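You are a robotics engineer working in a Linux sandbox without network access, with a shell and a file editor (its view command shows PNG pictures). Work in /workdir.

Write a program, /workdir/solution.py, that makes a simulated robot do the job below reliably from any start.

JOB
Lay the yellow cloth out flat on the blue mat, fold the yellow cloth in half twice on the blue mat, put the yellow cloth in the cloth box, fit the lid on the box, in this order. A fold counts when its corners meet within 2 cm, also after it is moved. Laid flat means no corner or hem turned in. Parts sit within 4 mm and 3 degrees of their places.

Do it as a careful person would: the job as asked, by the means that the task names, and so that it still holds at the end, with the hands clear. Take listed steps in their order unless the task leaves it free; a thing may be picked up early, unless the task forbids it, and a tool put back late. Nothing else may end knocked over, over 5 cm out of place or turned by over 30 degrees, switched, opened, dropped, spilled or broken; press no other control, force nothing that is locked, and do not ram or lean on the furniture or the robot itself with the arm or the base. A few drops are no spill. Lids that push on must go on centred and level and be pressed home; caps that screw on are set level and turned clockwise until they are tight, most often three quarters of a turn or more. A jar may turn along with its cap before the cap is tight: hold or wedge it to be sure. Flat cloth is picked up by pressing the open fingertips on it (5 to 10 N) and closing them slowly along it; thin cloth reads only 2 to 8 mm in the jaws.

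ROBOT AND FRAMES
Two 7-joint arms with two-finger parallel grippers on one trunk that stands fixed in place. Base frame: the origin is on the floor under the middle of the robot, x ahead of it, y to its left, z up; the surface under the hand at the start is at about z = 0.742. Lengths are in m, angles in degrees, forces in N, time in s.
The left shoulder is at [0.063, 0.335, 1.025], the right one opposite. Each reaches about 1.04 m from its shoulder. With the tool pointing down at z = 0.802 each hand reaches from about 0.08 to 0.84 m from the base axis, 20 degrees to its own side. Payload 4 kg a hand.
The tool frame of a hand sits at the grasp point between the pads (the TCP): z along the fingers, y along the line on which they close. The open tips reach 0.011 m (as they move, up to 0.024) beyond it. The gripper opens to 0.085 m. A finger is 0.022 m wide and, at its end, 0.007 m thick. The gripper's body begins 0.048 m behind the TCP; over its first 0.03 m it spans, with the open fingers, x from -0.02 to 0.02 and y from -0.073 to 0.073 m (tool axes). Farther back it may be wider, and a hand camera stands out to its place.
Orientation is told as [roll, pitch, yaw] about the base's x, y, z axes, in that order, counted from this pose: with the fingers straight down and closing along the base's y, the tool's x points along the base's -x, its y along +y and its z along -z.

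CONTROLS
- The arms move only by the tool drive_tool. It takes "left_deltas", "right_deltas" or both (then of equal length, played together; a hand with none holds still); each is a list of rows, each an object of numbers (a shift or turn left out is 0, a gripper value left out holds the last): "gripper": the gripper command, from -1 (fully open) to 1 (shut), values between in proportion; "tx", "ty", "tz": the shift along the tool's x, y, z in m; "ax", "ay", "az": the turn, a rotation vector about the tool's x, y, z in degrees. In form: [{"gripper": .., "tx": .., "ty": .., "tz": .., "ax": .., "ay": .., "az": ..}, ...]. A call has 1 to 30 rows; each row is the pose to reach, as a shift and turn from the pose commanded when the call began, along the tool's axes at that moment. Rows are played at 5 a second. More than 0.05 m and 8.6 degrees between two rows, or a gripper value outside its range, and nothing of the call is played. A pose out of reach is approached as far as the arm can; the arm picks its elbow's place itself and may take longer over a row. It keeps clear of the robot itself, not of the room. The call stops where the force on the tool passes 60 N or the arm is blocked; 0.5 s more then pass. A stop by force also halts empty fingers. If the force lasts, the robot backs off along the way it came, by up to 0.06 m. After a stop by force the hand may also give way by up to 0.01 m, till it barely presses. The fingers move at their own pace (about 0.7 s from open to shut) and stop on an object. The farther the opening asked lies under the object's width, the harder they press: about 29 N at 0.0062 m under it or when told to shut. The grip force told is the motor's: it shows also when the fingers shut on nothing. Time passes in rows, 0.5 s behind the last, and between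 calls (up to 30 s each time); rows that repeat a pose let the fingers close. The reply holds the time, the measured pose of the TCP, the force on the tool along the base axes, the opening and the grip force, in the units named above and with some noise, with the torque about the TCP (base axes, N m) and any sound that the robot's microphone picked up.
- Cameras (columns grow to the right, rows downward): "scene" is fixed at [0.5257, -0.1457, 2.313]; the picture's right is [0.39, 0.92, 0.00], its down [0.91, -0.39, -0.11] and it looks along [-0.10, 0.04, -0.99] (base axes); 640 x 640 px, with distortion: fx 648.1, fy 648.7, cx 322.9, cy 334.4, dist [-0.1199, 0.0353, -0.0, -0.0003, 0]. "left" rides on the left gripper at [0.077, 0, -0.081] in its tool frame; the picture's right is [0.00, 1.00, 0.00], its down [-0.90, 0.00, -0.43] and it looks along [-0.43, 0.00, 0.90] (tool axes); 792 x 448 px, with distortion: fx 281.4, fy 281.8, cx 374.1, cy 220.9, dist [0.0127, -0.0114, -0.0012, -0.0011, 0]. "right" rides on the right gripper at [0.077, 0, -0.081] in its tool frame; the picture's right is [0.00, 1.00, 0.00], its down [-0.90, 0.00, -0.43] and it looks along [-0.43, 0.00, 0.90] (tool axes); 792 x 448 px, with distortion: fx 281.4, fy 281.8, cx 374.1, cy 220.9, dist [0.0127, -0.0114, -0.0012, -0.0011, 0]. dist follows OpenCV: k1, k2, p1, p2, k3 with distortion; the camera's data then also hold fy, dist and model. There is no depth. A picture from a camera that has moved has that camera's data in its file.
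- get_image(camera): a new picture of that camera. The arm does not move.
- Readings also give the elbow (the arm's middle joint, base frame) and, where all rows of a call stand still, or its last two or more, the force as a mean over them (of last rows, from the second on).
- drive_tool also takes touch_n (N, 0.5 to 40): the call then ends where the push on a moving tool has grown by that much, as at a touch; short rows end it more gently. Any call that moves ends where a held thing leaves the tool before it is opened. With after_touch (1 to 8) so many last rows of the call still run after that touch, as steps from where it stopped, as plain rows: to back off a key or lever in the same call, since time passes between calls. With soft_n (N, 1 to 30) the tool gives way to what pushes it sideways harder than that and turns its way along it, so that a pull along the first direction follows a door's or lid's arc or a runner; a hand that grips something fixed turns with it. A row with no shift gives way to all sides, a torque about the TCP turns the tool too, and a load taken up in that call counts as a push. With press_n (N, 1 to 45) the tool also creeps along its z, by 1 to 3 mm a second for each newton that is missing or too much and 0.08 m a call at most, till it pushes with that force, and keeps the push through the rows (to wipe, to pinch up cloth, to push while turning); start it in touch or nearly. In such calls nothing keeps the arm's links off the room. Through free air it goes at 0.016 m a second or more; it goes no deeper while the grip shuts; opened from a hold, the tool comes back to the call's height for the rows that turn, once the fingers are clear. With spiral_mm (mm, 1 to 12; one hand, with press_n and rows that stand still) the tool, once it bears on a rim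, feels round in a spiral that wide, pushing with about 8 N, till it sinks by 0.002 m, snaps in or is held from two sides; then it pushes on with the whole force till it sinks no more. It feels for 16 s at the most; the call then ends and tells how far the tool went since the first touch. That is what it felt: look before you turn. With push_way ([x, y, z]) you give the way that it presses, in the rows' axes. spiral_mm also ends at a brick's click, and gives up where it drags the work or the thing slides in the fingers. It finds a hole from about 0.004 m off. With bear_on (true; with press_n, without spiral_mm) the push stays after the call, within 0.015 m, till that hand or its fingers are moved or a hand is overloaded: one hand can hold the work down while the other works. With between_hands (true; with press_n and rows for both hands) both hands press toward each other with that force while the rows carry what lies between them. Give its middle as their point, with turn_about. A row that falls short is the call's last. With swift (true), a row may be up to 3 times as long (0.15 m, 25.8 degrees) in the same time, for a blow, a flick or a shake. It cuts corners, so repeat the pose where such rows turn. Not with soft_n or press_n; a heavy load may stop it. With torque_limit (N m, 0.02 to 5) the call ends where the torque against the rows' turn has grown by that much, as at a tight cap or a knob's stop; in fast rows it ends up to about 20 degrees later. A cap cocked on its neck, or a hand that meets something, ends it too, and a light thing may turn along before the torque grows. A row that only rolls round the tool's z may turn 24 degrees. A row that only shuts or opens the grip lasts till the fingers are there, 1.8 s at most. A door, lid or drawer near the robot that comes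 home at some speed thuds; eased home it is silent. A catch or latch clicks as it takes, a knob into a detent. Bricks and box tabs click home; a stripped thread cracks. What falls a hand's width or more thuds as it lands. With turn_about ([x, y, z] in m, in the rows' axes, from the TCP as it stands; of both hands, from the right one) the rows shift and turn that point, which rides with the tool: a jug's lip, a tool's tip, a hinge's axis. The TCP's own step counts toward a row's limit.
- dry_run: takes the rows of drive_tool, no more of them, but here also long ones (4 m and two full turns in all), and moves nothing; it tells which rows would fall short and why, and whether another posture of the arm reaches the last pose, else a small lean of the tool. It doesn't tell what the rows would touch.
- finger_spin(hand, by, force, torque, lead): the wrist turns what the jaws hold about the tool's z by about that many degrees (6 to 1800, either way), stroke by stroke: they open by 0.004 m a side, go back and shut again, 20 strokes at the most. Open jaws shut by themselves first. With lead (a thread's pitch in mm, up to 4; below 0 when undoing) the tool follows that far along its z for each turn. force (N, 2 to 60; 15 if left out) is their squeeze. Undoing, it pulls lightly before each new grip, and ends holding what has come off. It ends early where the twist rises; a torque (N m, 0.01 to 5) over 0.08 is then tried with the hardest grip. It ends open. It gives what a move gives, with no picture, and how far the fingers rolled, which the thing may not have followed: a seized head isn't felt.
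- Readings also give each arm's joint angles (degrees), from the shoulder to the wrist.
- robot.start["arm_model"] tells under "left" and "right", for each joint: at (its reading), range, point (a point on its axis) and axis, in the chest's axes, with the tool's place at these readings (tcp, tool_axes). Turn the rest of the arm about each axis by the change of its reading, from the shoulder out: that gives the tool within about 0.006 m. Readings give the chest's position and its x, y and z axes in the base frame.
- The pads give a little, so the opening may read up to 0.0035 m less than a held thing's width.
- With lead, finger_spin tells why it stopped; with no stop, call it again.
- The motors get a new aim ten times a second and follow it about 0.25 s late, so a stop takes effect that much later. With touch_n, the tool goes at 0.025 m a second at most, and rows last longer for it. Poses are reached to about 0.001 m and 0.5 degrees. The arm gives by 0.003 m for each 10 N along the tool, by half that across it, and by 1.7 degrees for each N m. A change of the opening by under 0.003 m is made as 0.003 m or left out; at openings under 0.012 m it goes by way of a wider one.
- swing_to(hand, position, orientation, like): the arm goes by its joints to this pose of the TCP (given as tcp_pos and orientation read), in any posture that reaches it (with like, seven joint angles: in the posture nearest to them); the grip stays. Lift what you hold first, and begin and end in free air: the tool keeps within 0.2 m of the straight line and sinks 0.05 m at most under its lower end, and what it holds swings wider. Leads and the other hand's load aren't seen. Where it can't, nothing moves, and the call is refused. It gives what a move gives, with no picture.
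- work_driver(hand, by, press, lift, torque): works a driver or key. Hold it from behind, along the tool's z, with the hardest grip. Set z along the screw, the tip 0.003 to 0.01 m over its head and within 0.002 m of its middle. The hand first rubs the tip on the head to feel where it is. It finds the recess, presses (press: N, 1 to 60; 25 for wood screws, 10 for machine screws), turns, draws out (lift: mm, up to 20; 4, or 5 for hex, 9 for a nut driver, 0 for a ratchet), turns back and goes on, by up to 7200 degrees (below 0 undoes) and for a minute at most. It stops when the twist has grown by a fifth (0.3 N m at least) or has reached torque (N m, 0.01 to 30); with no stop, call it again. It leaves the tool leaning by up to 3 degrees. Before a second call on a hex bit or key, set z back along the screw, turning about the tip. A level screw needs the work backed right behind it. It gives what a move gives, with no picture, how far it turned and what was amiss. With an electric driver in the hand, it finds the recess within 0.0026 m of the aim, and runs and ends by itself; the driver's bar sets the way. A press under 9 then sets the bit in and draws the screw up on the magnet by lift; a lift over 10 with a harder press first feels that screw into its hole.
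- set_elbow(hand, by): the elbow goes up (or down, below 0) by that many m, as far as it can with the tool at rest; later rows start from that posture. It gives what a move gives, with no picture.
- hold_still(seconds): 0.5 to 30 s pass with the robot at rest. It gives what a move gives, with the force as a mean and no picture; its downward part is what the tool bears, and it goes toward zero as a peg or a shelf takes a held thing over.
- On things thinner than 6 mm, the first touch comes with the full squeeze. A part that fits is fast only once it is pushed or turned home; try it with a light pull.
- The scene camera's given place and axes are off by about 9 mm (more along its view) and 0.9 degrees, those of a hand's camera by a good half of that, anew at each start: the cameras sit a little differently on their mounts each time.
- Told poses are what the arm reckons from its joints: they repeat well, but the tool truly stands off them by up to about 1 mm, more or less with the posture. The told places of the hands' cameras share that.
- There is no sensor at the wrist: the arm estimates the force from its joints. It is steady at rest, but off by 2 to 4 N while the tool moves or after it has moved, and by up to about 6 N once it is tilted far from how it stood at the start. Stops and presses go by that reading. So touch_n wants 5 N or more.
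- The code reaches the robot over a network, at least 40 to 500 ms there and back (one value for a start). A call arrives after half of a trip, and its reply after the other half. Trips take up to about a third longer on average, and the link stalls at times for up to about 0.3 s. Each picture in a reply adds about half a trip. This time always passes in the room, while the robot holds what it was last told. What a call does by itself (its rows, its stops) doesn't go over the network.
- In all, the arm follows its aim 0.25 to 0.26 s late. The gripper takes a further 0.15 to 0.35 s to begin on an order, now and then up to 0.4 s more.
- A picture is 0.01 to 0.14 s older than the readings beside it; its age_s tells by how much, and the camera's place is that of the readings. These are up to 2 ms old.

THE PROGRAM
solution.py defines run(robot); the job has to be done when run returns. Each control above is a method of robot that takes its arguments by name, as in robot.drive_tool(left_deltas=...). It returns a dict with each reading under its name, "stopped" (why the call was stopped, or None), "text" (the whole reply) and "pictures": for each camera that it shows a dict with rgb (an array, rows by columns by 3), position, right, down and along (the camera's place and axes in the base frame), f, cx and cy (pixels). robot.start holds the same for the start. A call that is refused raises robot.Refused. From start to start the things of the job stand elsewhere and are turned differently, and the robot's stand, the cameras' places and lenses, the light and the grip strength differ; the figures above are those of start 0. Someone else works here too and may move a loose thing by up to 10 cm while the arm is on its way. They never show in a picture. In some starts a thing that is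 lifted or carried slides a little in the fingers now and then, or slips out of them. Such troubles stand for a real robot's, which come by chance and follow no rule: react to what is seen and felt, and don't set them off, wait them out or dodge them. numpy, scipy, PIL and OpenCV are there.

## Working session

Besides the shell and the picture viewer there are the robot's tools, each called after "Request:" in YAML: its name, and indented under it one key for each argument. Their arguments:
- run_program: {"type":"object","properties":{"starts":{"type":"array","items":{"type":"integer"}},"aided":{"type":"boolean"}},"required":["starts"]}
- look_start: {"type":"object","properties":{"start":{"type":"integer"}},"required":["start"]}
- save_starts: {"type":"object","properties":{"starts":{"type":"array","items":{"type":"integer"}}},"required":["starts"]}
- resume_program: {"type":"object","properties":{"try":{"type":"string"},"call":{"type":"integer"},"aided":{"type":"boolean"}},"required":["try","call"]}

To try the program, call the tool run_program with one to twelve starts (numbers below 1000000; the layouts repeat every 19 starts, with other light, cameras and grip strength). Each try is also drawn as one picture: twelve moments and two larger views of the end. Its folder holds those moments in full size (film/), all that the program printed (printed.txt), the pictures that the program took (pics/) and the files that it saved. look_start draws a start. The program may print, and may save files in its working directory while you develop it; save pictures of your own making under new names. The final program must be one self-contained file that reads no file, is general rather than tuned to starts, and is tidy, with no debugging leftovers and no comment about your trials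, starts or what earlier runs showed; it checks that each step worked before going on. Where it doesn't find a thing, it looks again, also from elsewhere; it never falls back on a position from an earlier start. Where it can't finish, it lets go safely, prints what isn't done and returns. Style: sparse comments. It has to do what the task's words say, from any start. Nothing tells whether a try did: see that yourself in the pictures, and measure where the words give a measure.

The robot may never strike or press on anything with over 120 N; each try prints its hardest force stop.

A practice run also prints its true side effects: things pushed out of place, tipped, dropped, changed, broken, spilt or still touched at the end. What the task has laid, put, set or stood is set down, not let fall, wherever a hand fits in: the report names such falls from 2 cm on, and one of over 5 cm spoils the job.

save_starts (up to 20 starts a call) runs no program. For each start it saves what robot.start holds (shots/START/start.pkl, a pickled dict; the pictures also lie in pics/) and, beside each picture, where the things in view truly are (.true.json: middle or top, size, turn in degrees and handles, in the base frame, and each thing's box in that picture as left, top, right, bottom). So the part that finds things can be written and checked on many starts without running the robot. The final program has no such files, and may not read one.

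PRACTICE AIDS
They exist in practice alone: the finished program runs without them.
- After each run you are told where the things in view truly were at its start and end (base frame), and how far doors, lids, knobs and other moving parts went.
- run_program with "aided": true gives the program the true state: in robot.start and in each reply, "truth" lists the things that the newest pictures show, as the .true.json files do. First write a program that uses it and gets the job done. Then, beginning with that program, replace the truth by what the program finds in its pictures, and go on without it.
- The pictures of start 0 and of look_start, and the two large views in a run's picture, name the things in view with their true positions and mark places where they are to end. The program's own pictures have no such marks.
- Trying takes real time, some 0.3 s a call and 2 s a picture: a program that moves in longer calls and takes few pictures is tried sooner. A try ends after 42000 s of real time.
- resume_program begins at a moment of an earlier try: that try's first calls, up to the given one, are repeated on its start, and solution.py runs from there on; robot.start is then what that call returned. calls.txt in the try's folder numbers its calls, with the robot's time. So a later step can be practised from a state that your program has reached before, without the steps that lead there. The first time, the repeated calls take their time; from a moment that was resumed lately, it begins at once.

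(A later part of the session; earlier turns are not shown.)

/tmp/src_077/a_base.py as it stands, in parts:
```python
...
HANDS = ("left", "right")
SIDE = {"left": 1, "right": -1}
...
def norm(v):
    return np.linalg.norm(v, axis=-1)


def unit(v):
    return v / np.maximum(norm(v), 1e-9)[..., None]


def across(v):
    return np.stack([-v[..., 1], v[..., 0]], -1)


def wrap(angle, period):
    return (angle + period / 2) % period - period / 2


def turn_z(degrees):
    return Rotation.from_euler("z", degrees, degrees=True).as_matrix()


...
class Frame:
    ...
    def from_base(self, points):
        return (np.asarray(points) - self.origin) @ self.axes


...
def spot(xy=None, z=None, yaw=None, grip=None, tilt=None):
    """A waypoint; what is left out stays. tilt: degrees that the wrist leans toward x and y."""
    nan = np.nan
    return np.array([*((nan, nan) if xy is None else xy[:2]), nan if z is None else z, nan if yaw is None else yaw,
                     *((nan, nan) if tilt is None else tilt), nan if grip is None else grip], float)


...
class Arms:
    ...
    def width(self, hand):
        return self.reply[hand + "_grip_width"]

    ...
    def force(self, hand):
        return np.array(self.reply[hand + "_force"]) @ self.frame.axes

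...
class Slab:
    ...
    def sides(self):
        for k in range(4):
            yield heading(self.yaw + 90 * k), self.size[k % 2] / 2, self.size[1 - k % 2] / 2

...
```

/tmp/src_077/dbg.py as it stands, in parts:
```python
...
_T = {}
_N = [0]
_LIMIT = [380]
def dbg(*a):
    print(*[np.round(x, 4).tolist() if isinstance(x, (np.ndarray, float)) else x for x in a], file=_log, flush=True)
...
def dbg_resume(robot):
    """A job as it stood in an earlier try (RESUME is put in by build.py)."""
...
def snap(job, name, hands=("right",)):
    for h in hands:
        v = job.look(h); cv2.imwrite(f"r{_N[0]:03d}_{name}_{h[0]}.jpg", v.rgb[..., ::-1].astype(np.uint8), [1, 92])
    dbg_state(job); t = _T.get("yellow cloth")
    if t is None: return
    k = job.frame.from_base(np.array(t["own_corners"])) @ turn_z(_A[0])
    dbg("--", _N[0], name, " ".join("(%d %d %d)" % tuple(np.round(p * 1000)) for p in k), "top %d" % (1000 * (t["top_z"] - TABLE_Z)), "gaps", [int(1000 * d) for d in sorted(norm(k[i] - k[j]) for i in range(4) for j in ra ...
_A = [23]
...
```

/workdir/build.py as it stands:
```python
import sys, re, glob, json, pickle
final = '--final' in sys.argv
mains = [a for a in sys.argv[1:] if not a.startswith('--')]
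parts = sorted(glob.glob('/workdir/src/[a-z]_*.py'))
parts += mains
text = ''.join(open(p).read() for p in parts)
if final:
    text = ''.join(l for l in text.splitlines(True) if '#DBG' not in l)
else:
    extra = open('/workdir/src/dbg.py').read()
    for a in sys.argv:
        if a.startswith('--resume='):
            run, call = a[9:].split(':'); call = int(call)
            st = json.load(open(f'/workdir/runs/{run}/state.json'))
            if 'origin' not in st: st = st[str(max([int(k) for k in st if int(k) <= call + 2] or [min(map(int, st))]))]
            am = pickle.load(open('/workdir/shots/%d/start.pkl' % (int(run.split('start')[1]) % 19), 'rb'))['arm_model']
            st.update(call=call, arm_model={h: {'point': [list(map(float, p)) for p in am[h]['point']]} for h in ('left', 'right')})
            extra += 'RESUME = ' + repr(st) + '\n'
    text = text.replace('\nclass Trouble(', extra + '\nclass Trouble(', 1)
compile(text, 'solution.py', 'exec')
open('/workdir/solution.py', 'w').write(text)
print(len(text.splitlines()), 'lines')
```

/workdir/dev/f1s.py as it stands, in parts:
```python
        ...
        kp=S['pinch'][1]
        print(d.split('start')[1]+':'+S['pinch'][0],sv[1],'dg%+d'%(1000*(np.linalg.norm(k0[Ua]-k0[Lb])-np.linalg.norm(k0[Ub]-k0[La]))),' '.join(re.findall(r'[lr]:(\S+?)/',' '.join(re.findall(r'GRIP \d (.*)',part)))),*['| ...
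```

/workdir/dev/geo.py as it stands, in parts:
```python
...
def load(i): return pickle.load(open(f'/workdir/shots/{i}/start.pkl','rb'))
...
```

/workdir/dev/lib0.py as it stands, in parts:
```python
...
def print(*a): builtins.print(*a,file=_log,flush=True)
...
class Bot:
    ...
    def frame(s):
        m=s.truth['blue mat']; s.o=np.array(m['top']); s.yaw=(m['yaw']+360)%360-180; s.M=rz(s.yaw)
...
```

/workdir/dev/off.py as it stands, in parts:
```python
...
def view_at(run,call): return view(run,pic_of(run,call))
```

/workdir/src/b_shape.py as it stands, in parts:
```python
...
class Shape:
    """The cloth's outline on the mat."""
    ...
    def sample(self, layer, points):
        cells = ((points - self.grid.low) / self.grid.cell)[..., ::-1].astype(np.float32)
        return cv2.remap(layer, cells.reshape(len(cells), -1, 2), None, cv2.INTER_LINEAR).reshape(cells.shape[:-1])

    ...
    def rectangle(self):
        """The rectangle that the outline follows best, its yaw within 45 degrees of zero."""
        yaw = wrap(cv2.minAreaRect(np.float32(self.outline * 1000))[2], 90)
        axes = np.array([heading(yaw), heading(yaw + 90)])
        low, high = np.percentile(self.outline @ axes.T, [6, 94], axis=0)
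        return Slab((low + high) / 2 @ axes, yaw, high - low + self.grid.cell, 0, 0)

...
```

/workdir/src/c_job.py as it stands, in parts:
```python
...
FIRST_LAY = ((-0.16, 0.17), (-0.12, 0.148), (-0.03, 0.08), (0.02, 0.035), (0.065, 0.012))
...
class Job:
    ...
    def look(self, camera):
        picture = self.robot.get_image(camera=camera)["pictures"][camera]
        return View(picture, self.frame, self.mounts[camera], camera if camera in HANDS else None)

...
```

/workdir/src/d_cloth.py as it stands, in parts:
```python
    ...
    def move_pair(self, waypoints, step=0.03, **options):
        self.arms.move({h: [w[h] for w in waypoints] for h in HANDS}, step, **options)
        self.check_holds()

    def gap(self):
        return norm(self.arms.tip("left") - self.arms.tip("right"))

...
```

```bash
cd /workdir && cat > dev/fingers.py <<'EOF'
import sys; sys.path.insert(0,'/workdir/dev')
from off import *
for d in sorted(glob.glob(f'/workdir/runs/{sys.argv[1]}_*')):
    run=os.path.basename(d); log=open(d+'/log.txt').read()
    ms=list(re.finditer(r'^-- (\d+) drag',log,re.M))
    if not ms: continue
    o=[]
    for m in ms[:2]:
        v=view_at(run,int(ms[0][1])-1) if m is not ms[0] else view_at(run,int(m[1]))
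        pos,ax=v.told
        # tool axes from the told camera axes
        A=np.array([[0,1,0],[-0.9026,0,-0.4305],[-0.4305,0,0.9026]]); tool=A.T@ax; tcp=pos-np.array([0.077,0,-0.081])@tool
        if m is not ms[0]: continue
        r=[]
        for s in (-1,1):
            xs=np.arange(0.025,0.0,-0.0001)
            pts=np.stack([xs,np.full_like(xs,s*0.024),np.full_like(xs,0.0225)],-1)@tool+tcp
            rgb=v.sample(v.frame.from_base(pts)[None])[0][0]; g=rgb.sum(-1); th=(g[:30].mean()+g[-60:].mean())/2
            r.append(xs[np.argmax(g<th)]*1000)
        o.append(np.round(r,1))
    print(run[9:],*o,np.round(v.mount*1000,1),re.findall(r'SHUT l:\S+ r:(\S+?)/',''.join(p.split('STEP')[0] for p in log.split('STEP the second')[1:])))
EOF
python3 dev/fingers.py 083; python3 dev/fingers.py 064; python3 - <<'EOF'
import json; print(json.load(open('/workdir/start0/pics/000_right.json')))
EOF
sed -i "s/for n in ('hang','down')/for n in ('up','hang')/" dev/f1s.py; python3 dev/f1s.py 083 | cut -d'|' -f1,2 | cut -c1-80; sed -i "s/for n in ('up','hang')/for n in ('hang','down')/" dev/f1s.py
```

```text
19 [7.8 7.8] [ 3.7 -0.7 -1.8 -6.8 -1.3 -3. ] ['1.5', '1.5']
20 [8.6 8.5] [ 6.2  0.1 -6.2 -6.3  5.4  7.7] ['1.8', '1.8']
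22 [8.5 8.7] [-2.9 -4.  -0.2  5.4 -2.3  4. ] ['1.6', '1.6']
23 [8.7 8.7] [ 2.8  3.1  9.8 -9.  -0.2 -1.2] ['1.7', '1.7']
25 [8.4 8.3] [ 1.8 -2.6 -3.4 11.3 -5.5 -1.5] ['0.0', '1.4']
27 [8.5 8.5] [ 6.7  2.1 -1.   0.8  1.  -4.9] ['1.7']
28 [8.5 8.5] [ 1.4 -1.8 -0.1 -4.7 -6.9 -4.3] ['1.6']
32 [8.4 8.3] [ 1.8 -1.9 -2.8 -9.6  1.1  1.2] ['0.0', '1.5']
33 [9.  8.9] [ 4.7  0.6 -3.4 -8.9 -2.5  3.5] ['0.7', '1.7']
35 [8.9 8.9] [-0.4  4.5  3.3  1.7 -3.9  1.9] ['1.6', '1.6']
36 [8.6 8.7] [ 2.7  1.4  4.8  3.4 10.2 -3.9] ['1.5', '1.5']
10 [7.6 7.6] [-2.5 -0.5 -0.6 -0.4 -3.3  1.7] []
11 [7.3 7.1] [ -2.5   7.4  -2.8  -3.8   1.8 -16.3] []
12 [8.8 9. ] [ 2.2 -1.7 -4.7 -0.1 -3.   0.6] []
15 [8.1 8.3] [ 4.3  0.3 -6.6  2.5 -0.1  6.3] []
16 [8.2 8.2] [  3.6  -2.3  -5.4   1.3  -7.  -10.5] []
17 [8.9 9. ] [-0.8  2.2 10.1  4.2 -0.1 -0.8] []
3 [8.5 8.3] [  1.7   7.  -12.6   1.5   1.7  -4.3] []
4 [8.6 8.4] [-1.  -1.1  1.2  6.   6.7  2.3] []
5 [8.6 8.6] [ 1.   3.8 14.8 -4.2 -2.2 -5.5] []
6 [8.7 8.6] [ 7.9  3.7 -3.   1.9 -7.8  5.2] []
7 [8.1 8.3] [ 9.7  2.5 -5.7  0.2 15.4  7.4] []
{'position': [0.3783, -0.4251, 1.1713], 'right': [0.0003, 1.0, 0.0009], 'down': [0.9023, -0.0007, 0.4312], 'along': [0.4312, 0.0008, -0.9023], 'f': 281.4, 'cx': 374.1, 'cy': 220.9, 'fy': 281.8, 'dist': [0.0127, -0.0114, -0.0012, -0.0011, 0], 'model': 'radial', 'age_s': 0.047}
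19:165 0 dg+1 2.1 2.1 | up a(-40 11 -3) b(-2 -5 2) W-12/-2 
19:343 0 dg-18 2.1 2.1 | up a(1 14 3) b(-5 -11 7) W-26/-1 
20:124 0 dg+0 2.1 2.4 2.1 | up a(-16 -1 1) b(-6 1 -5) W3/0 
20:262 1 dg+11 2.1 2.1 | up a(-31 -14 2) b(-21 -11 -4) W-3/-8 
22:129 0 dg+1 1.6 2.0 | up a(-3 -2 -2) b(-1 3 -2) W-1/-6 
22:327 1 dg-7 2.0 2.0 | up a(-8 10 -1) b(2 11 -5) W0/-5 
23:111 0 dg+1 1.9 1.9 | up a(-4 -4 -3) b(-12 7 -3) W0/-8 
23:291 -1 dg+7 1.9 1.9 | up a(-2 0 1) b(-14 -8 2) W-16/-4 
25:113 1 dg+0 2.2 2.2 | up a(-15 3 2) b(-17 13 -2) W0/-7 
25:227 0 dg+0 2.2 2.2 | up a(-14 2 -5) b(-25 1 6) W-3/2 
25:276 0 dg+2 2.2 2.5 2.2 | up a(-7 -2 1) b(-9 -12 6) W-5/3 
27:366 0 dg+12 2.0 2.0 | up a(-11 0 -3) b(-9 3 2) W-1/-5 
28:148 0 dg+3 2.0 2.0 | up a(-37 3 -10) b(-14 8 1) W-6/-19 
32:238 0 dg-4 2.0 2.0 | up a(-30 22 6) b(-1 3 -3) W-8/-3 
32:348 1 dg+0 2.0 2.0 | up a(-1 -3 1) b(-10 0 1) W-3/-2 
33:193 1 dg+0 1.9 1.9 | up a(1 0 -4) b(-17 5 -4) W0/1 
33:316 0 dg-2 1.9 1.9 | up a(-3 -7 -5) b(-13 0 -3) W-2/-6 
35:113 0 dg+1 2.0 2.0 | up a(-2 2 3) b(-15 7 -3) W-2/-1 
35:246 1 dg+4 2.0 2.0 | up a(-8 -2 1) b(-10 -6 6) W-2/1 
35:377 -1 dg+0 2.0 2.0 | up a(-10 4 -1) b(-27 10 -1) W-9/-5 
36:138 0 dg-6 1.9 1.9 | up a(2 6 -3) b(-4 5 0) W-3/0 
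36:264 0 dg+2 1.9 1.9 | up a(-22 -1 1) b(-11 -12 7) W-10/-3 
36:390 0 dg+3 1.9 1.9 | up a(-25 0 -2) b(-7 2 -3) W-3/-9 
```

```bash
cd /workdir && cat > dev/x43.py <<'EOF'

def run(robot):
    job = self = dbg_resume(robot); arms = job.arms; _LIMIT[0] = _N[0] + 150; _A[0] = 0
    self.look("right"); k0 = job.frame.from_base(np.array(_T["yellow cloth"]["own_corners"])); o = np.argsort(k0[:, 1])
    (Ua, La), (Ub, Lb) = sorted(o[:2], key=lambda i: k0[i, 0]), sorted(o[2:], key=lambda i: k0[i, 0])
    def st(name):
        k = job.frame.from_base(np.array(_T["yellow cloth"]["own_corners"])) @ turn_z(_A[0]) * 1000
        dbg("ST", _N[0], name, 'a(%d %d %d) b(%d %d %d)' % (*(k[Ua] - k[La]), *(k[Ub] - k[Lb])) + ' W%d/%d' % (norm(k[Ua] - k[Ub]) - 355, norm(k[La] - k[Lb]) - 355), np.round(k[[La, Lb], 2]),
            "gap %.1f" % (1000 * self.gap()), [(round(float(arms.force(h)[1]), 1), arms.width(h)) for h in HANDS])
    try:
        for h in HANDS: arms.at[h][3] = wrap(arms.at[h][3], 360)
        start = dict(arms.at); span = unit(start["left"][:2] - start["right"][:2]); way = -across(span); x0 = start["left"][0]
        def at(ahead, z, pull): return {h: spot(s[:2] + (ahead - 0.04 - x0) * way + SIDE[h] * span * pull / 2, z, s[3], 0) for h, s in start.items()}
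        here = x0 + 0.04
        self.move_pair([at(here, z, 0) for z in (0.14, 0.15, 0.16, 0.17, 0.185, 0.185, 0.185)], 0.015); st("up"); snap(self, "up", HANDS)
        for pull in (0.002, 0.004, 0.006):
            self.move_pair([at(here, 0.185, pull)] * 5, 0.015); st("pull%d" % (1000 * pull))
        snap(self, "pulled", HANDS)
        for pull in (0.004, 0.004):
            self.move_pair([at(-0.16, 0.19, pull)] * 5, 0.02); st("hang")
            self.move_pair([at(*p, pull) for p in FIRST_LAY], 0.015); st("down")
            self.move_pair([at(0, 0.11, pull), at(-0.1, 0.19, pull)], 0.02)
        snap(self, "again", HANDS)
    except Exception:
        dbg(_tb.format_exc()); print(_tb.format_exc()[-60:])
EOF
python3 build.py dev/x43.py --resume=083_start28:148
```

```text
1613 lines
```

Request:
resume_program:
  try: "083_start28"
  call: 148
  aided: true

```text
start 28: the program ran to its end; ended at 305 s after 17 calls; force stops 0; side effects: viewport cloth is still touched; picture: runs/084_start28/film.png
truly, at the start (base frame, m): yellow cloth middle [0.618, 0.098, 0.761], its own corners [[0.58, 0.123, 0.743], [0.517, 0.054, 0.752], [0.611, 0.02, 0.743], [0.758, 0.184, 0.743]], 25% lying open; blue mat top [0.644, 0.049, 0.742], turned -175.0 degrees; cloth box top [0.627, -0.298, 0.746], turned -85.0 degrees; box lid middle [0.669, 0.429, 0.761], turned -168.0 degrees; cloth box middle [0.627, -0.298, 0.764], turned -85.0 degrees
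truly, at the end (base frame, m): yellow cloth middle [0.498, 0.085, 0.853], its own corners [[0.501, -0.091, 0.769], [0.527, -0.072, 0.786], [0.48, 0.257, 0.773], [0.462, 0.255, 0.775]], 7% lying open; blue mat top [0.644, 0.049, 0.742], turned -175.0 degrees; cloth box top [0.627, -0.298, 0.746], turned -85.0 degrees; box lid middle [0.527, 0.472, 0.761], turned -175.0 degrees; cloth box middle [0.627, -0.298, 0.764], turned -85.0 degrees
```

```bash
cd /workdir; grep "^ST\|Err\|Trou" runs/084_start28/log.txt | cut -c1-170; python3 - <<'EOF'
import cv2,glob,numpy as np
fs=sorted(glob.glob('/workdir/runs/084_start28/r*.jpg'))
L=[cv2.resize(cv2.imread(f),None,fx=0.7,fy=0.7) for f in fs if f.endswith('_l.jpg')]
R=[cv2.resize(cv2.imread(f),None,fx=0.7,fy=0.7) for f in fs if f.endswith('_r.jpg')]
cv2.imwrite('/tmp/a.png',np.vstack([np.hstack(L),np.hstack(R)]))
EOF
```

```text
ST 150 up a(-36 -16 -11) b(-29 0 2) W-6/-22 [32.0, 25.0] gap 325.2 [(1.2, 0.002), (-1.0, 0.002)]
ST 153 pull2 a(-33 -14 -10) b(-22 0 2) W-5/-19 [31.0, 24.0] gap 326.7 [(1.1, 0.002), (0.0, 0.002)]
ST 154 pull4 a(-33 -13 -10) b(-20 0 2) W-6/-19 [31.0, 24.0] gap 329.0 [(0.8, 0.002), (-0.4, 0.002)]
ST 155 pull6 a(-33 -13 -10) b(-19 0 2) W-7/-19 [31.0, 24.0] gap 330.7 [(-0.3, 0.002), (0.8, 0.002)]
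ST 158 hang a(-33 -13 -10) b(-21 0 2) W-6/-18 [36.0, 30.0] gap 329.0 [(1.3, 0.002), (-0.3, 0.002)]
ST 159 down a(-23 -13 5) b(-8 0 11) W0/-13 [1.0, 2.0] gap 329.2 [(0.9, 0.002), (0.7, 0.002)]
ST 161 hang a(-28 -16 -17) b(-22 -1 3) W-6/-21 [43.0, 30.0] gap 328.7 [(1.8, 0.002), (1.1, 0.002)]
ST 162 down a(-24 -11 6) b(-9 0 9) W-1/-13 [1.0, 3.0] gap 328.6 [(1.7, 0.002), (-0.3, 0.002)]
```

View /tmp/a.png

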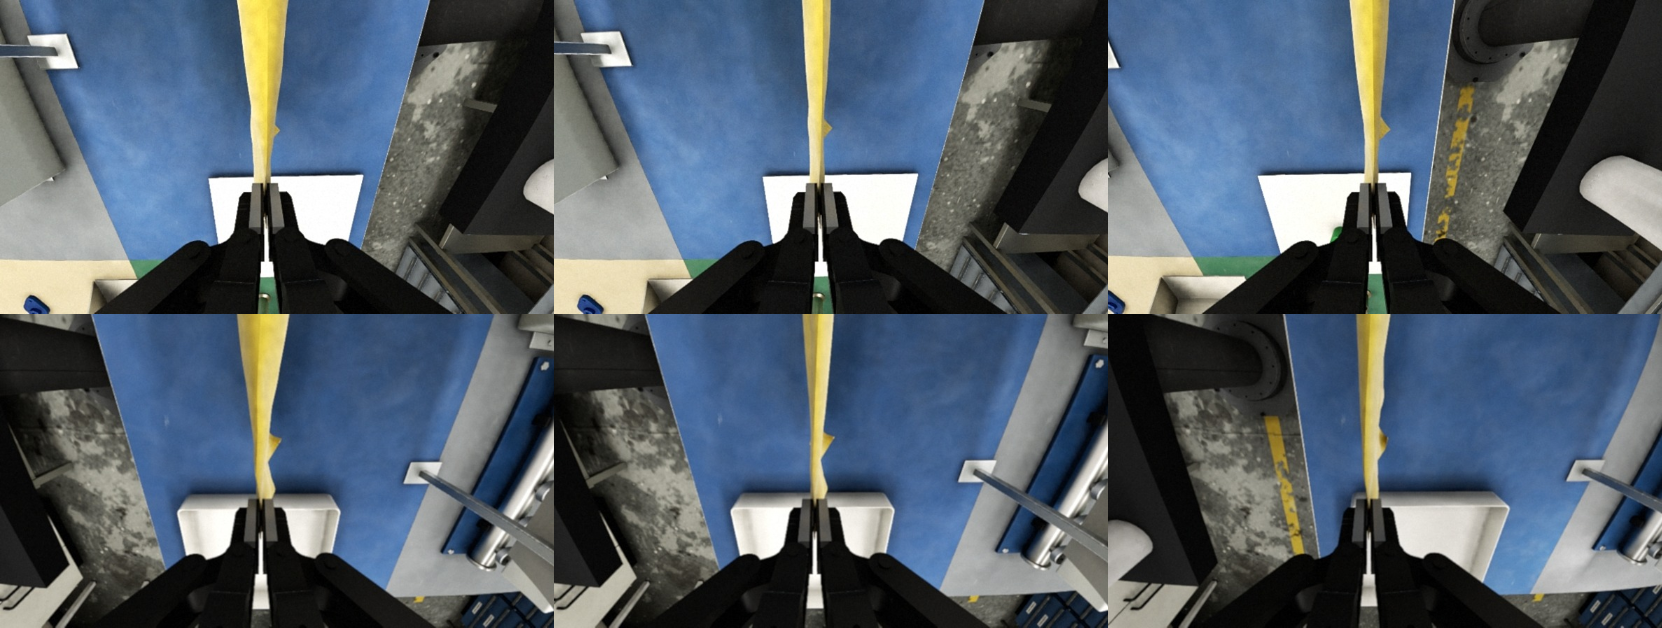

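```bash
cd /workdir && cat > dev/flat.py <<'EOF'
import sys; sys.path.insert(0,'/workdir/dev')
from off import *
P=lambda l:np.array([[int(x) for x in m.split()] for m in re.findall(r'\((-?\d+ -?\d+ -?\d+)\)',l)])
for d in sorted(glob.glob(f'/workdir/runs/{sys.argv[1]}_*')):
    run=os.path.basename(d); txt=open(d+'/log.txt').read(); parts=txt.split('STEP the first fold')
    for prev,part in zip(parts,parts[1:]):
        part=part.split('STEP')[0]; S={}
        for m in re.finditer(r'^-- (\d+) (\w+) (.*)',part,re.M): S[m[2]]=(m[1],P(m[3]))
        if 'down' not in S: continue
        n=int(re.findall(r'\[(\d+)\] survey',prev)[-1]); sh=Shape([view_at(run,n-1),view_at(run,n)]); slab=sh.rectangle()
        k0=np.array(eval(re.findall(r'TRUE cloth (\[\[.*?\]\])',prev)[-1])); o=np.argsort(k0[:,1])
        (Ua,La),(Ub,Lb)=sorted(o[:2],key=lambda i:k0[i,0]),sorted(o[2:],key=lambda i:k0[i,0])
        ang=[]; bow=[]
        for out,reach,half in slab.sides():
            p=(sh.outline-slab.centre)@np.array([out,across(out)]).T; p=p[(abs(p[:,0]-reach)<0.015)&(abs(p[:,1])<half-0.012)]
            c=np.polyfit(p[:,1],p[:,0],2); ang.append(-c[1]*355); bow.append(c[0]*0.177**2*1000)
        k=S['down'][1]; h=S['hang'][1]
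        print(run[9:]+':%d'%n,'idx',Ua,La,Lb,Ub,'z',np.round(k0[[Ua,La,Lb,Ub],2]*1000).astype(int),'dg%+3d'%(1000*(norm(k0[Ua]-k0[Lb])-norm(k0[Ub]-k0[La]))),'shear %+5.1f'%((ang[0]+ang[2]-ang[1]-ang[3])/2),'ang',np.round(ang).astype(int),'bow',np.round(bow).astype(int),'flare',h[La,0]-h[Ua,0],h[Lb,0]-h[Ub,0],'y',k[Ua,1]-k[La,1],k[Ub,1]-k[Lb,1])
EOF
python3 dev/flat.py 083;  python3 dev/flat.py 064
```

```text
19:155 idx 0 1 2 3 z [3 4 1 1] dg +1 shear  -2.7 ang [3 8 2 3] bow [-1  1 -2  1] flare 49 3 y -16 -4
19:333 idx 0 3 2 1 z [1 1 3 1] dg-18 shear +12.1 ang [  3   2   5 -19] bow [0 3 0 5] flare 3 4 y 1 -5
20:113 idx 1 0 3 2 z [1 1 4 1] dg +0 shear  -2.1 ang [-2 -1 -3  0] bow [ 2  4 -1  0] flare 21 7 y -3 -1
20:252 idx 0 1 2 3 z [3 7 2 1] dg+11 shear  -4.0 ang [ 1  6 -6 -2] bow [ 3 -1  1 -1] flare 28 25 y -12 -20
22:119 idx 1 2 3 0 z [1 1 1 1] dg +1 shear  -3.4 ang [-4 -1 -3  2] bow [ 5 -1  1 -3] flare 2 1 y -2 -2
22:317 idx 3 2 1 0 z [1 7 1 1] dg -7 shear  +4.6 ang [ 1 -2  2 -4] bow [ 0 -1  0  2] flare 15 16 y 8 5
23:101 idx 1 2 3 0 z [1 1 1 1] dg +1 shear  -4.9 ang [-2  6  2  5] bow [ 2 -1  1 -1] flare 2 13 y -1 -1
23:281 idx 0 3 2 1 z [1 3 6 1] dg +7 shear  -5.4 ang [-4  4 -2  2] bow [ 0  1 -1 -2] flare 0 4 y -3 -8
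25:103 idx 1 0 3 2 z [1 1 4 5] dg +0 shear  -3.7 ang [-2  3  0  3] bow [4 3 0 0] flare 12 16 y -3 1
25:217 idx 0 1 2 3 z [1 2 1 1] dg +0 shear  -0.9 ang [-5 -2 -2 -3] bow [ 1  0 -2  0] flare 28 14 y -3 -6
25:265 idx 0 1 2 3 z [1 2 1 1] dg +2 shear  -4.0 ang [-6  0 -4 -2] bow [ 0  3 -2 -1] flare 5 1 y -4 -9
27:356 idx 0 1 2 3 z [2 9 1 4] dg+12 shear  -5.2 ang [-13  -5  -1   1] bow [-4 -1 -1 -2] flare 10 9 y 1 -3
28:138 idx 0 1 2 3 z [ 2 16  1  9] dg +3 shear  +4.9 ang [-2 -5 -2 -9] bow [ 2 -1  1  1] flare 37 26 y -13 -1
32:228 idx 1 2 3 0 z [17  4  1  1] dg -4 shear  -3.1 ang [0 2 0 4] bow [ 0 -1  0  2] flare 40 7 y 5 -1
32:338 idx 2 1 0 3 z [1 1 1 1] dg +0 shear  +2.2 ang [ 0  0  0 -4] bow [0 2 0 1] flare 0 11 y 1 -4
33:183 idx 0 3 2 1 z [1 1 7 1] dg +0 shear  -0.0 ang [-1 -2  1  2] bow [-2  0  0  0] flare 1 15 y 1 -3
33:306 idx 2 3 0 1 z [ 1 11  3  2] dg -2 shear  +5.3 ang [ 1 -3  1 -6] bow [ 1 -1  0  1] flare 14 16 y -16 -2
35:103 idx 1 0 3 2 z [1 1 3 3] dg +1 shear  -1.7 ang [-4  0  0  0] bow [0 4 0 1] flare 13 16 y -3 -2
35:236 idx 0 1 2 3 z [1 3 1 1] dg +4 shear  -1.6 ang [-2  0 -1  1] bow [ 1  0 -1  0] flare 9 9 y -6 -8
35:367 idx 2 1 0 3 z [1 1 8 4] dg +0 shear  +2.3 ang [ 1  0  1 -2] bow [ 1  0  0 -1] flare 9 28 y 0 -4
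36:128 idx 1 2 3 0 z [3 1 1 1] dg -6 shear  +5.9 ang [ 5 -1  5 -2] bow [ 1 -3  1  1] flare 0 2 y 7 3
36:254 idx 2 1 0 3 z [1 7 1 1] dg +2 shear  -1.6 ang [-1  3  0  0] bow [ 0  0 -2  0] flare 26 6 y -3 -8
36:380 idx 1 0 3 2 z [7 1 1 2] dg +3 shear  -4.0 ang [-2  4  0  2] bow [2 0 0 0] flare 22 13 y 1 -5
10:106 idx 2 1 0 3 z [1 5 1 2] dg -6 shear  +8.5 ang [  1  -6  -1 -11] bow [0 0 1 2] flare 18 26 y 1 0
11:232 idx 0 3 2 1 z [1 2 1 1] dg +7 shear  -5.3 ang [-1  4 -5  1] bow [ 3  2 -1  2] flare 0 -2 y -5 -6
11:396 idx 1 2 3 0 z [1 3 3 5] dg -2 shear  +1.4 ang [ 2  1  1 -1] bow [ 0 -1 -2  1] flare 19 33 y 5 2
12:132 idx 1 2 3 0 z [1 1 1 1] dg +0 shear  -0.6 ang [0 3 1 0] bow [ 0  0 -2  0] flare 0 3 y 2 0
15:112 idx 1 2 3 0 z [1 1 2 1] dg +1 shear  +1.2 ang [-2  0  1 -3] bow [ 2  2  0 -2] flare 20 19 y 1 -1
15:268 idx 3 0 1 2 z [1 2 1 1] dg -3 shear  +5.5 ang [ 0 -6  0 -6] bow [ 1  1  0 -1] flare 4 19 y 4 3
16:133 idx 1 2 3 0 z [8 1 1 4] dg -2 shear  -0.8 ang [-2  0  1  1] bow [ 0  0  0 -2] flare 13 3 y 2 -2
16:289 idx 0 1 2 3 z [1 1 1 1] dg +9 shear  -5.4 ang [-4  2 -5  0] bow [2 1 2 0] flare 24 6 y 0 -9
17:224 idx 1 2 3 0 z [5 1 1 1] dg -2 shear  -1.5 ang [-2  2  1  0] bow [ 1  1 -1 -4] flare 9 1 y 4 0
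17:344 idx 2 1 0 3 z [2 1 1 1] dg +2 shear  +0.3 ang [ 0  1 -1 -3] bow [ 2  0 -3  2] flare 4 3 y -1 -6
3:142 idx 2 1 0 3 z [2 1 1 1] dg +0 shear  +3.2 ang [ 2 -1  1 -2] bow [ 0  2 -1  1] flare 13 11 y -1 -5
3:295 idx 3 2 1 0 z [1 6 1 2] dg +1 shear  -0.8 ang [1 1 0 1] bow [ 0  3 -1 -1] flare 29 9 y 9 8
4:110 idx 1 2 3 0 z [1 1 1 3] dg +4 shear  +0.7 ang [ 1 -1 -1  0] bow [ 0  0  1 -2] flare 9 13 y -5 -4
5:105 idx 2 1 0 3 z [ 1  1  1 16] dg +4 shear  -1.2 ang [ 0 11  0 -8] bow [ 0 -1 -2  3] flare -1 26 y 2 -14
6:90 idx 0 1 2 3 z [1 3 1 1] dg +4 shear  -2.1 ang [-1  5 -1 -3] bow [ 1 -2 -3  0] flare 19 -1 y 4 -10
6:226 idx 2 1 0 3 z [1 1 6 4] dg +1 shear  +0.1 ang [ 0  0  0 -1] bow [ 0 -1  0  0] flare 11 11 y -2 -4
6:389 idx 3 2 1 0 z [2 1 1 5] dg +2 shear  +0.4 ang [ 1  1  0 -1] bow [ 2  2 -2 -4] flare 3 11 y 1 -1
7:105 idx 1 2 3 0 z [1 1 1 1] dg +6 shear  -0.6 ang [-1  2 -1 -3] bow [ 1 -1  0 -2] flare 20 13 y 0 0
7:284 idx 3 0 1 2 z [1 1 2 1] dg -3 shear  +5.4 ang [ 5 -1  4 -1] bow [ 2  0 -1  0] flare 2 11 y 4 0
```

```bash
cd /workdir && cat > dev/f2t.py <<'EOF'
# f2t.py RUN: one line per second fold; corners as Ua La Ub relative to Lb
import sys,glob,numpy as np,re
P=lambda l:np.array([[int(x) for x in m.split()] for m in re.findall(r'\((-?\d+ -?\d+ -?\d+)\)',l)])
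gap=lambda k:max(np.linalg.norm(a-b) for a in k for b in k)
for d in sorted(sum((glob.glob(f'/workdir/runs/{r}_*') for r in sys.argv[1:]),[])):
    for part in open(d+'/log.txt').read().split('STEP the second fold')[1:]:
        part=re.split(r'STEP (packed|open|edge|hem)',part)[0]; S={}
        for m in re.finditer(r'^-- (\d+) (\w+) (.*)',part,re.M): S.setdefault(m[2],[]).append((m[1],P(m[3])))
        if 'down' not in S: continue
        k0,k=S['drag'][0][1],S['pinch'][0][1]; o=np.argsort(k[:,1]); mv=S['drag'][-1][1][:,0]*1.01-k0[:,0]
        (La,Ua),(Lb,Ub)=sorted(o[:2],key=lambda i:mv[i]),sorted(o[2:],key=lambda i:mv[i])
        stack=lambda k,ax:''.join('(%3d %3d)'%tuple((k[i]-k[Lb])[ax]) for i in (Ua,La,Ub))
        kd=S['drag'][-1][1]
        print('%s:%s'%(d.split('start')[1],S['pinch'][0][0]),*re.findall(r'lean (\d+)',part),'y%3d%4d'%((kd[Ua]-kd[La])[1],(kd[Ub]-kd[Lb])[1]),'in%3d%4d'%((k[La]-kd[La])[1],(k[Lb]-kd[Lb])[1]),' '.join(re.findall(r'([lr]:\S+?)/',' '.join(re.findall(r'GRIP \d (.*)',part.split(' up ')[0])))[-3:]),'hang xz',stack(S['hang'][0][1],[0,2]),'down',stack(S['down'][0][1],[0,1]),*['G%d'%gap(k) for _,k in S['down']+S.get('top',[])])
EOF
python3 dev/f2t.py 083 064; python3 - <<'EOF'
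import cv2,glob,numpy as np,re
T=[]
for d in sorted(glob.glob('/workdir/runs/083_*')):
    for part in open(d+'/log.txt').read().split('STEP the second fold')[1:]:
        m=re.search(r'^-- (\d+) pinch',part.split('STEP')[0],re.M)
        if m:
            im=cv2.imread(f'{d}/r{int(m[1]):03d}_pinch_r.jpg')[200:400,215:535]; cv2.putText(im,d.split('start')[1]+':'+m[1],(4,14),0,0.5,(255,255,255),1); T.append(im)
while len(T)%6: T.append(T[0]*0)
cv2.imwrite('/tmp/a.png',np.vstack([np.hstack(T[i:i+6]) for i in range(0,len(T),6)]))
EOF
```

```text
10:150 y -1   0 in 19 -15 l:4.0 r:1.6 l:2.9 hang xz (  3   3)( -5   0)(  0   5) down (  0 -15)( -2  -3)(  4   0) G16 G15 G9
11:274 y -4  -7 in 17 -18 l:1.6 r:1.6 hang xz (  7   0)(  3  -1)( 10   2) down (  4 -17)(  5  -6)(  9   2) G19 G17 G10
12:175 y  2   2 in 18 -17 l:1.5 r:1.5 hang xz ( 12  -1)( 10  -2)(  7   2) down (  5 -10)( 10   1)(  6   3) G13 G12 G7
15:149 y  3  -1 in 17 -16 l:2.0 r:2.0 r:1.6 hang xz ( 14   0)(  8   0)( 11   3) down ( 10 -11)(  9  -2)( 13   1) G15 G13 G18
15:311 y  4   4 in 19 -14 l:1.6 r:1.2 hang xz ( 16  -7)(  4  -7)( 21 -14) down (  1 -20)(  3 -11)(  9   3) G24 G18 G49
16:177 y  3   3 in 17 -18 l:2.0 r:1.6 hang xz ( 18   0)(  5  -5)( 17   0) down ( 14 -13)(  6   0)( 18   3) G19 G18 G16
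16:333 y -1  -8 in 16 -18 l:2.0 r:1.6 hang xz (  7   3)(  8   0)( 12   5) down ( -4 -13)(  5   4)( 12   0) G20 G25 G26
17:271 y  3  -5 in 35 -50 l:1.4 r:0.4 r:1.4 hang xz ( 40 -35)( 29 -38)(  4  -4) down ( 36  31)( 34  37)(  3   5) G50
3:185 y  0  -4 in 18 -16 l:1.7 r:1.7 hang xz ( 23   2)( 11  -1)( 21   4) down ( 23 -10)( 17  -5)( 20  -2) G25 G19 G33
4:146 y -3  -2 in 18 -18 l:1.5 r:1.5 hang xz ( 19  -3)(  0   0)( 16   1) down ( 10  -7)( -8  -8)( 17   2) G27 G24 G38
5:149 y -2 -18 in 17 -20 l:2.1 r:1.5 hang xz (  9   4)(  0   0)(  8  15) down (  2 -21)(  0  -2)( 13  -8) G25 G25 G27
6:127 y  3  -7 in 15 -18 l:1.6 r:1.6 hang xz (  2   8)( -2  -1)( 20   6) down ( -6 -22)( -5   0)( 14  -1) G29 G30 G26
6:277 y -3  -8 in 17 -18 l:1.6 r:1.6 hang xz ( 12   1)(  0  -1)( 11   6) down (  8 -16)(  5  -1)( 11   1) G18 G17 G9
7:161 y  1   0 in 15 -16 l:1.6 r:1.6 hang xz (  2   8)(  7   1)(  9   6) down ( -1 -23)(  9  -6)(  5  -5) G23 G23 G17
7:327 y  7   4 in 20 -15 l:1.6 r:1.6 hang xz ( 14   4)(  8  -2)( 15   2) down (  5 -20)( 10  -1)( 11   2) G22 G22 G7
19:212 40 y-17  -7 in 13 -18 l:2.1 r:1.5 hang xz (  9   2)( 19  13)( 15   4) down (  8 -10)( 21 -17)( 11  -4) G27 G27
19:369 0 y  2  -7 in 16 -16 l:2.1 r:1.5 hang xz (  7   9)(  0   2)(  8   8) down ( 11 -13)(  7 -12)(  6  -2) G17 G17
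20:178 0 y -1  -1 in 15 -17 l:1.8 r:1.8 hang xz ( 12  -1)( -4  -3)( 11   1) down (  7  -4)(  1   0)( 10   1) G10 G10
20:303 40 y-10 -19 in 14 -22 l:2.1 r:1.8 l:1.8 hang xz ( 10   3)(  7   2)( 15  10) down ( 12  -7)( 14   2)( 16  -9) G18 G19
22:162 40 y -1  -3 in 15 -18 l:1.6 r:1.6 hang xz (  1   0)( -5   1)(  4   0) down (  3  -3)( -3   2)(  2   4) G8 G9
22:360 0 y  6   2 in 19 -13 l:1.6 r:1.6 hang xz ( -3  11)(-13   0)(  6  -1) down (  3 -14)( -5  -9)(  5   1) G15
23:172 40 y -2  -3 in 15 -16 l:1.9 r:1.7 hang xz (  5   1)(  1   0)(  1   2) down ( 10  -4)(  7  -1)(  2   0) G10 G10
23:338 0 y -4 -11 in 13 -20 l:1.9 r:1.7 hang xz ( 40  -7)(  5  -1)(  7  21) down ( 37   5)( 13  -1)(  4 -18) G40 G42
25:346 0 y -2 -10 in 13 -19 l:2.2 r:1.4 l:2.2 hang xz ( 18   2)(  4  -2)( 19   6) down ( 18  -7)( 12  -1)( 19  -5) G19
28:316 0 y 15   1 in 19 -12 l:1.6 r:1.6 hang xz ( 14  11)(  5  -1)( 14   2) down ( 17 -26)(  7 -12)( 10   0) G31 G30
32:381 40 y -1  -5 in 13 -21 l:2.0 r:1.5 hang xz ( 15   2)(  6   2)( 16   4) down ( 15  -7)( 11  -1)( 11  -2) G16 G15
33:233 40 y  0  -2 in 13 -17 l:1.9 r:0.7 hang xz ( 24  -4)( 17  -5)( 10   3) down ( 24   0)( 18   2)( 11  -1) G24
33:349 0 y-18  -7 in 14 -18 l:2.9 r:1.7 hang xz (  3   5)( 15  15)(  4   3) down (  1  -9)( 18 -18)(  5  -1) G25 G24
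35:160 40 y -1   0 in 15 -18 l:2.0 r:1.6 hang xz (  8   0)( -5  -2)(  1   1) down (  5  -4)(  1   1)(  3   2) G7 G8
35:294 0 y -4  -9 in 12 -22 l:2.0 r:1.6 hang xz ( 28  -2)( 18  -1)(  8  17) down ( 25  -5)( 25  -1)(  7 -15) G25
36:178 0 y  8   1 in 20 -14 l:1.5 r:1.5 hang xz ( -5  17)( -6   2)(  2   2) down ( -1 -13)( -6 -12)(  2   2) G16 G16
36:304 40 y -4  -8 in 14 -17 l:1.5 r:1.5 hang xz ( 12   2)( 12  -2)( 16   5) down ( 21  -6)( 26   1)( 16   0) G26
```

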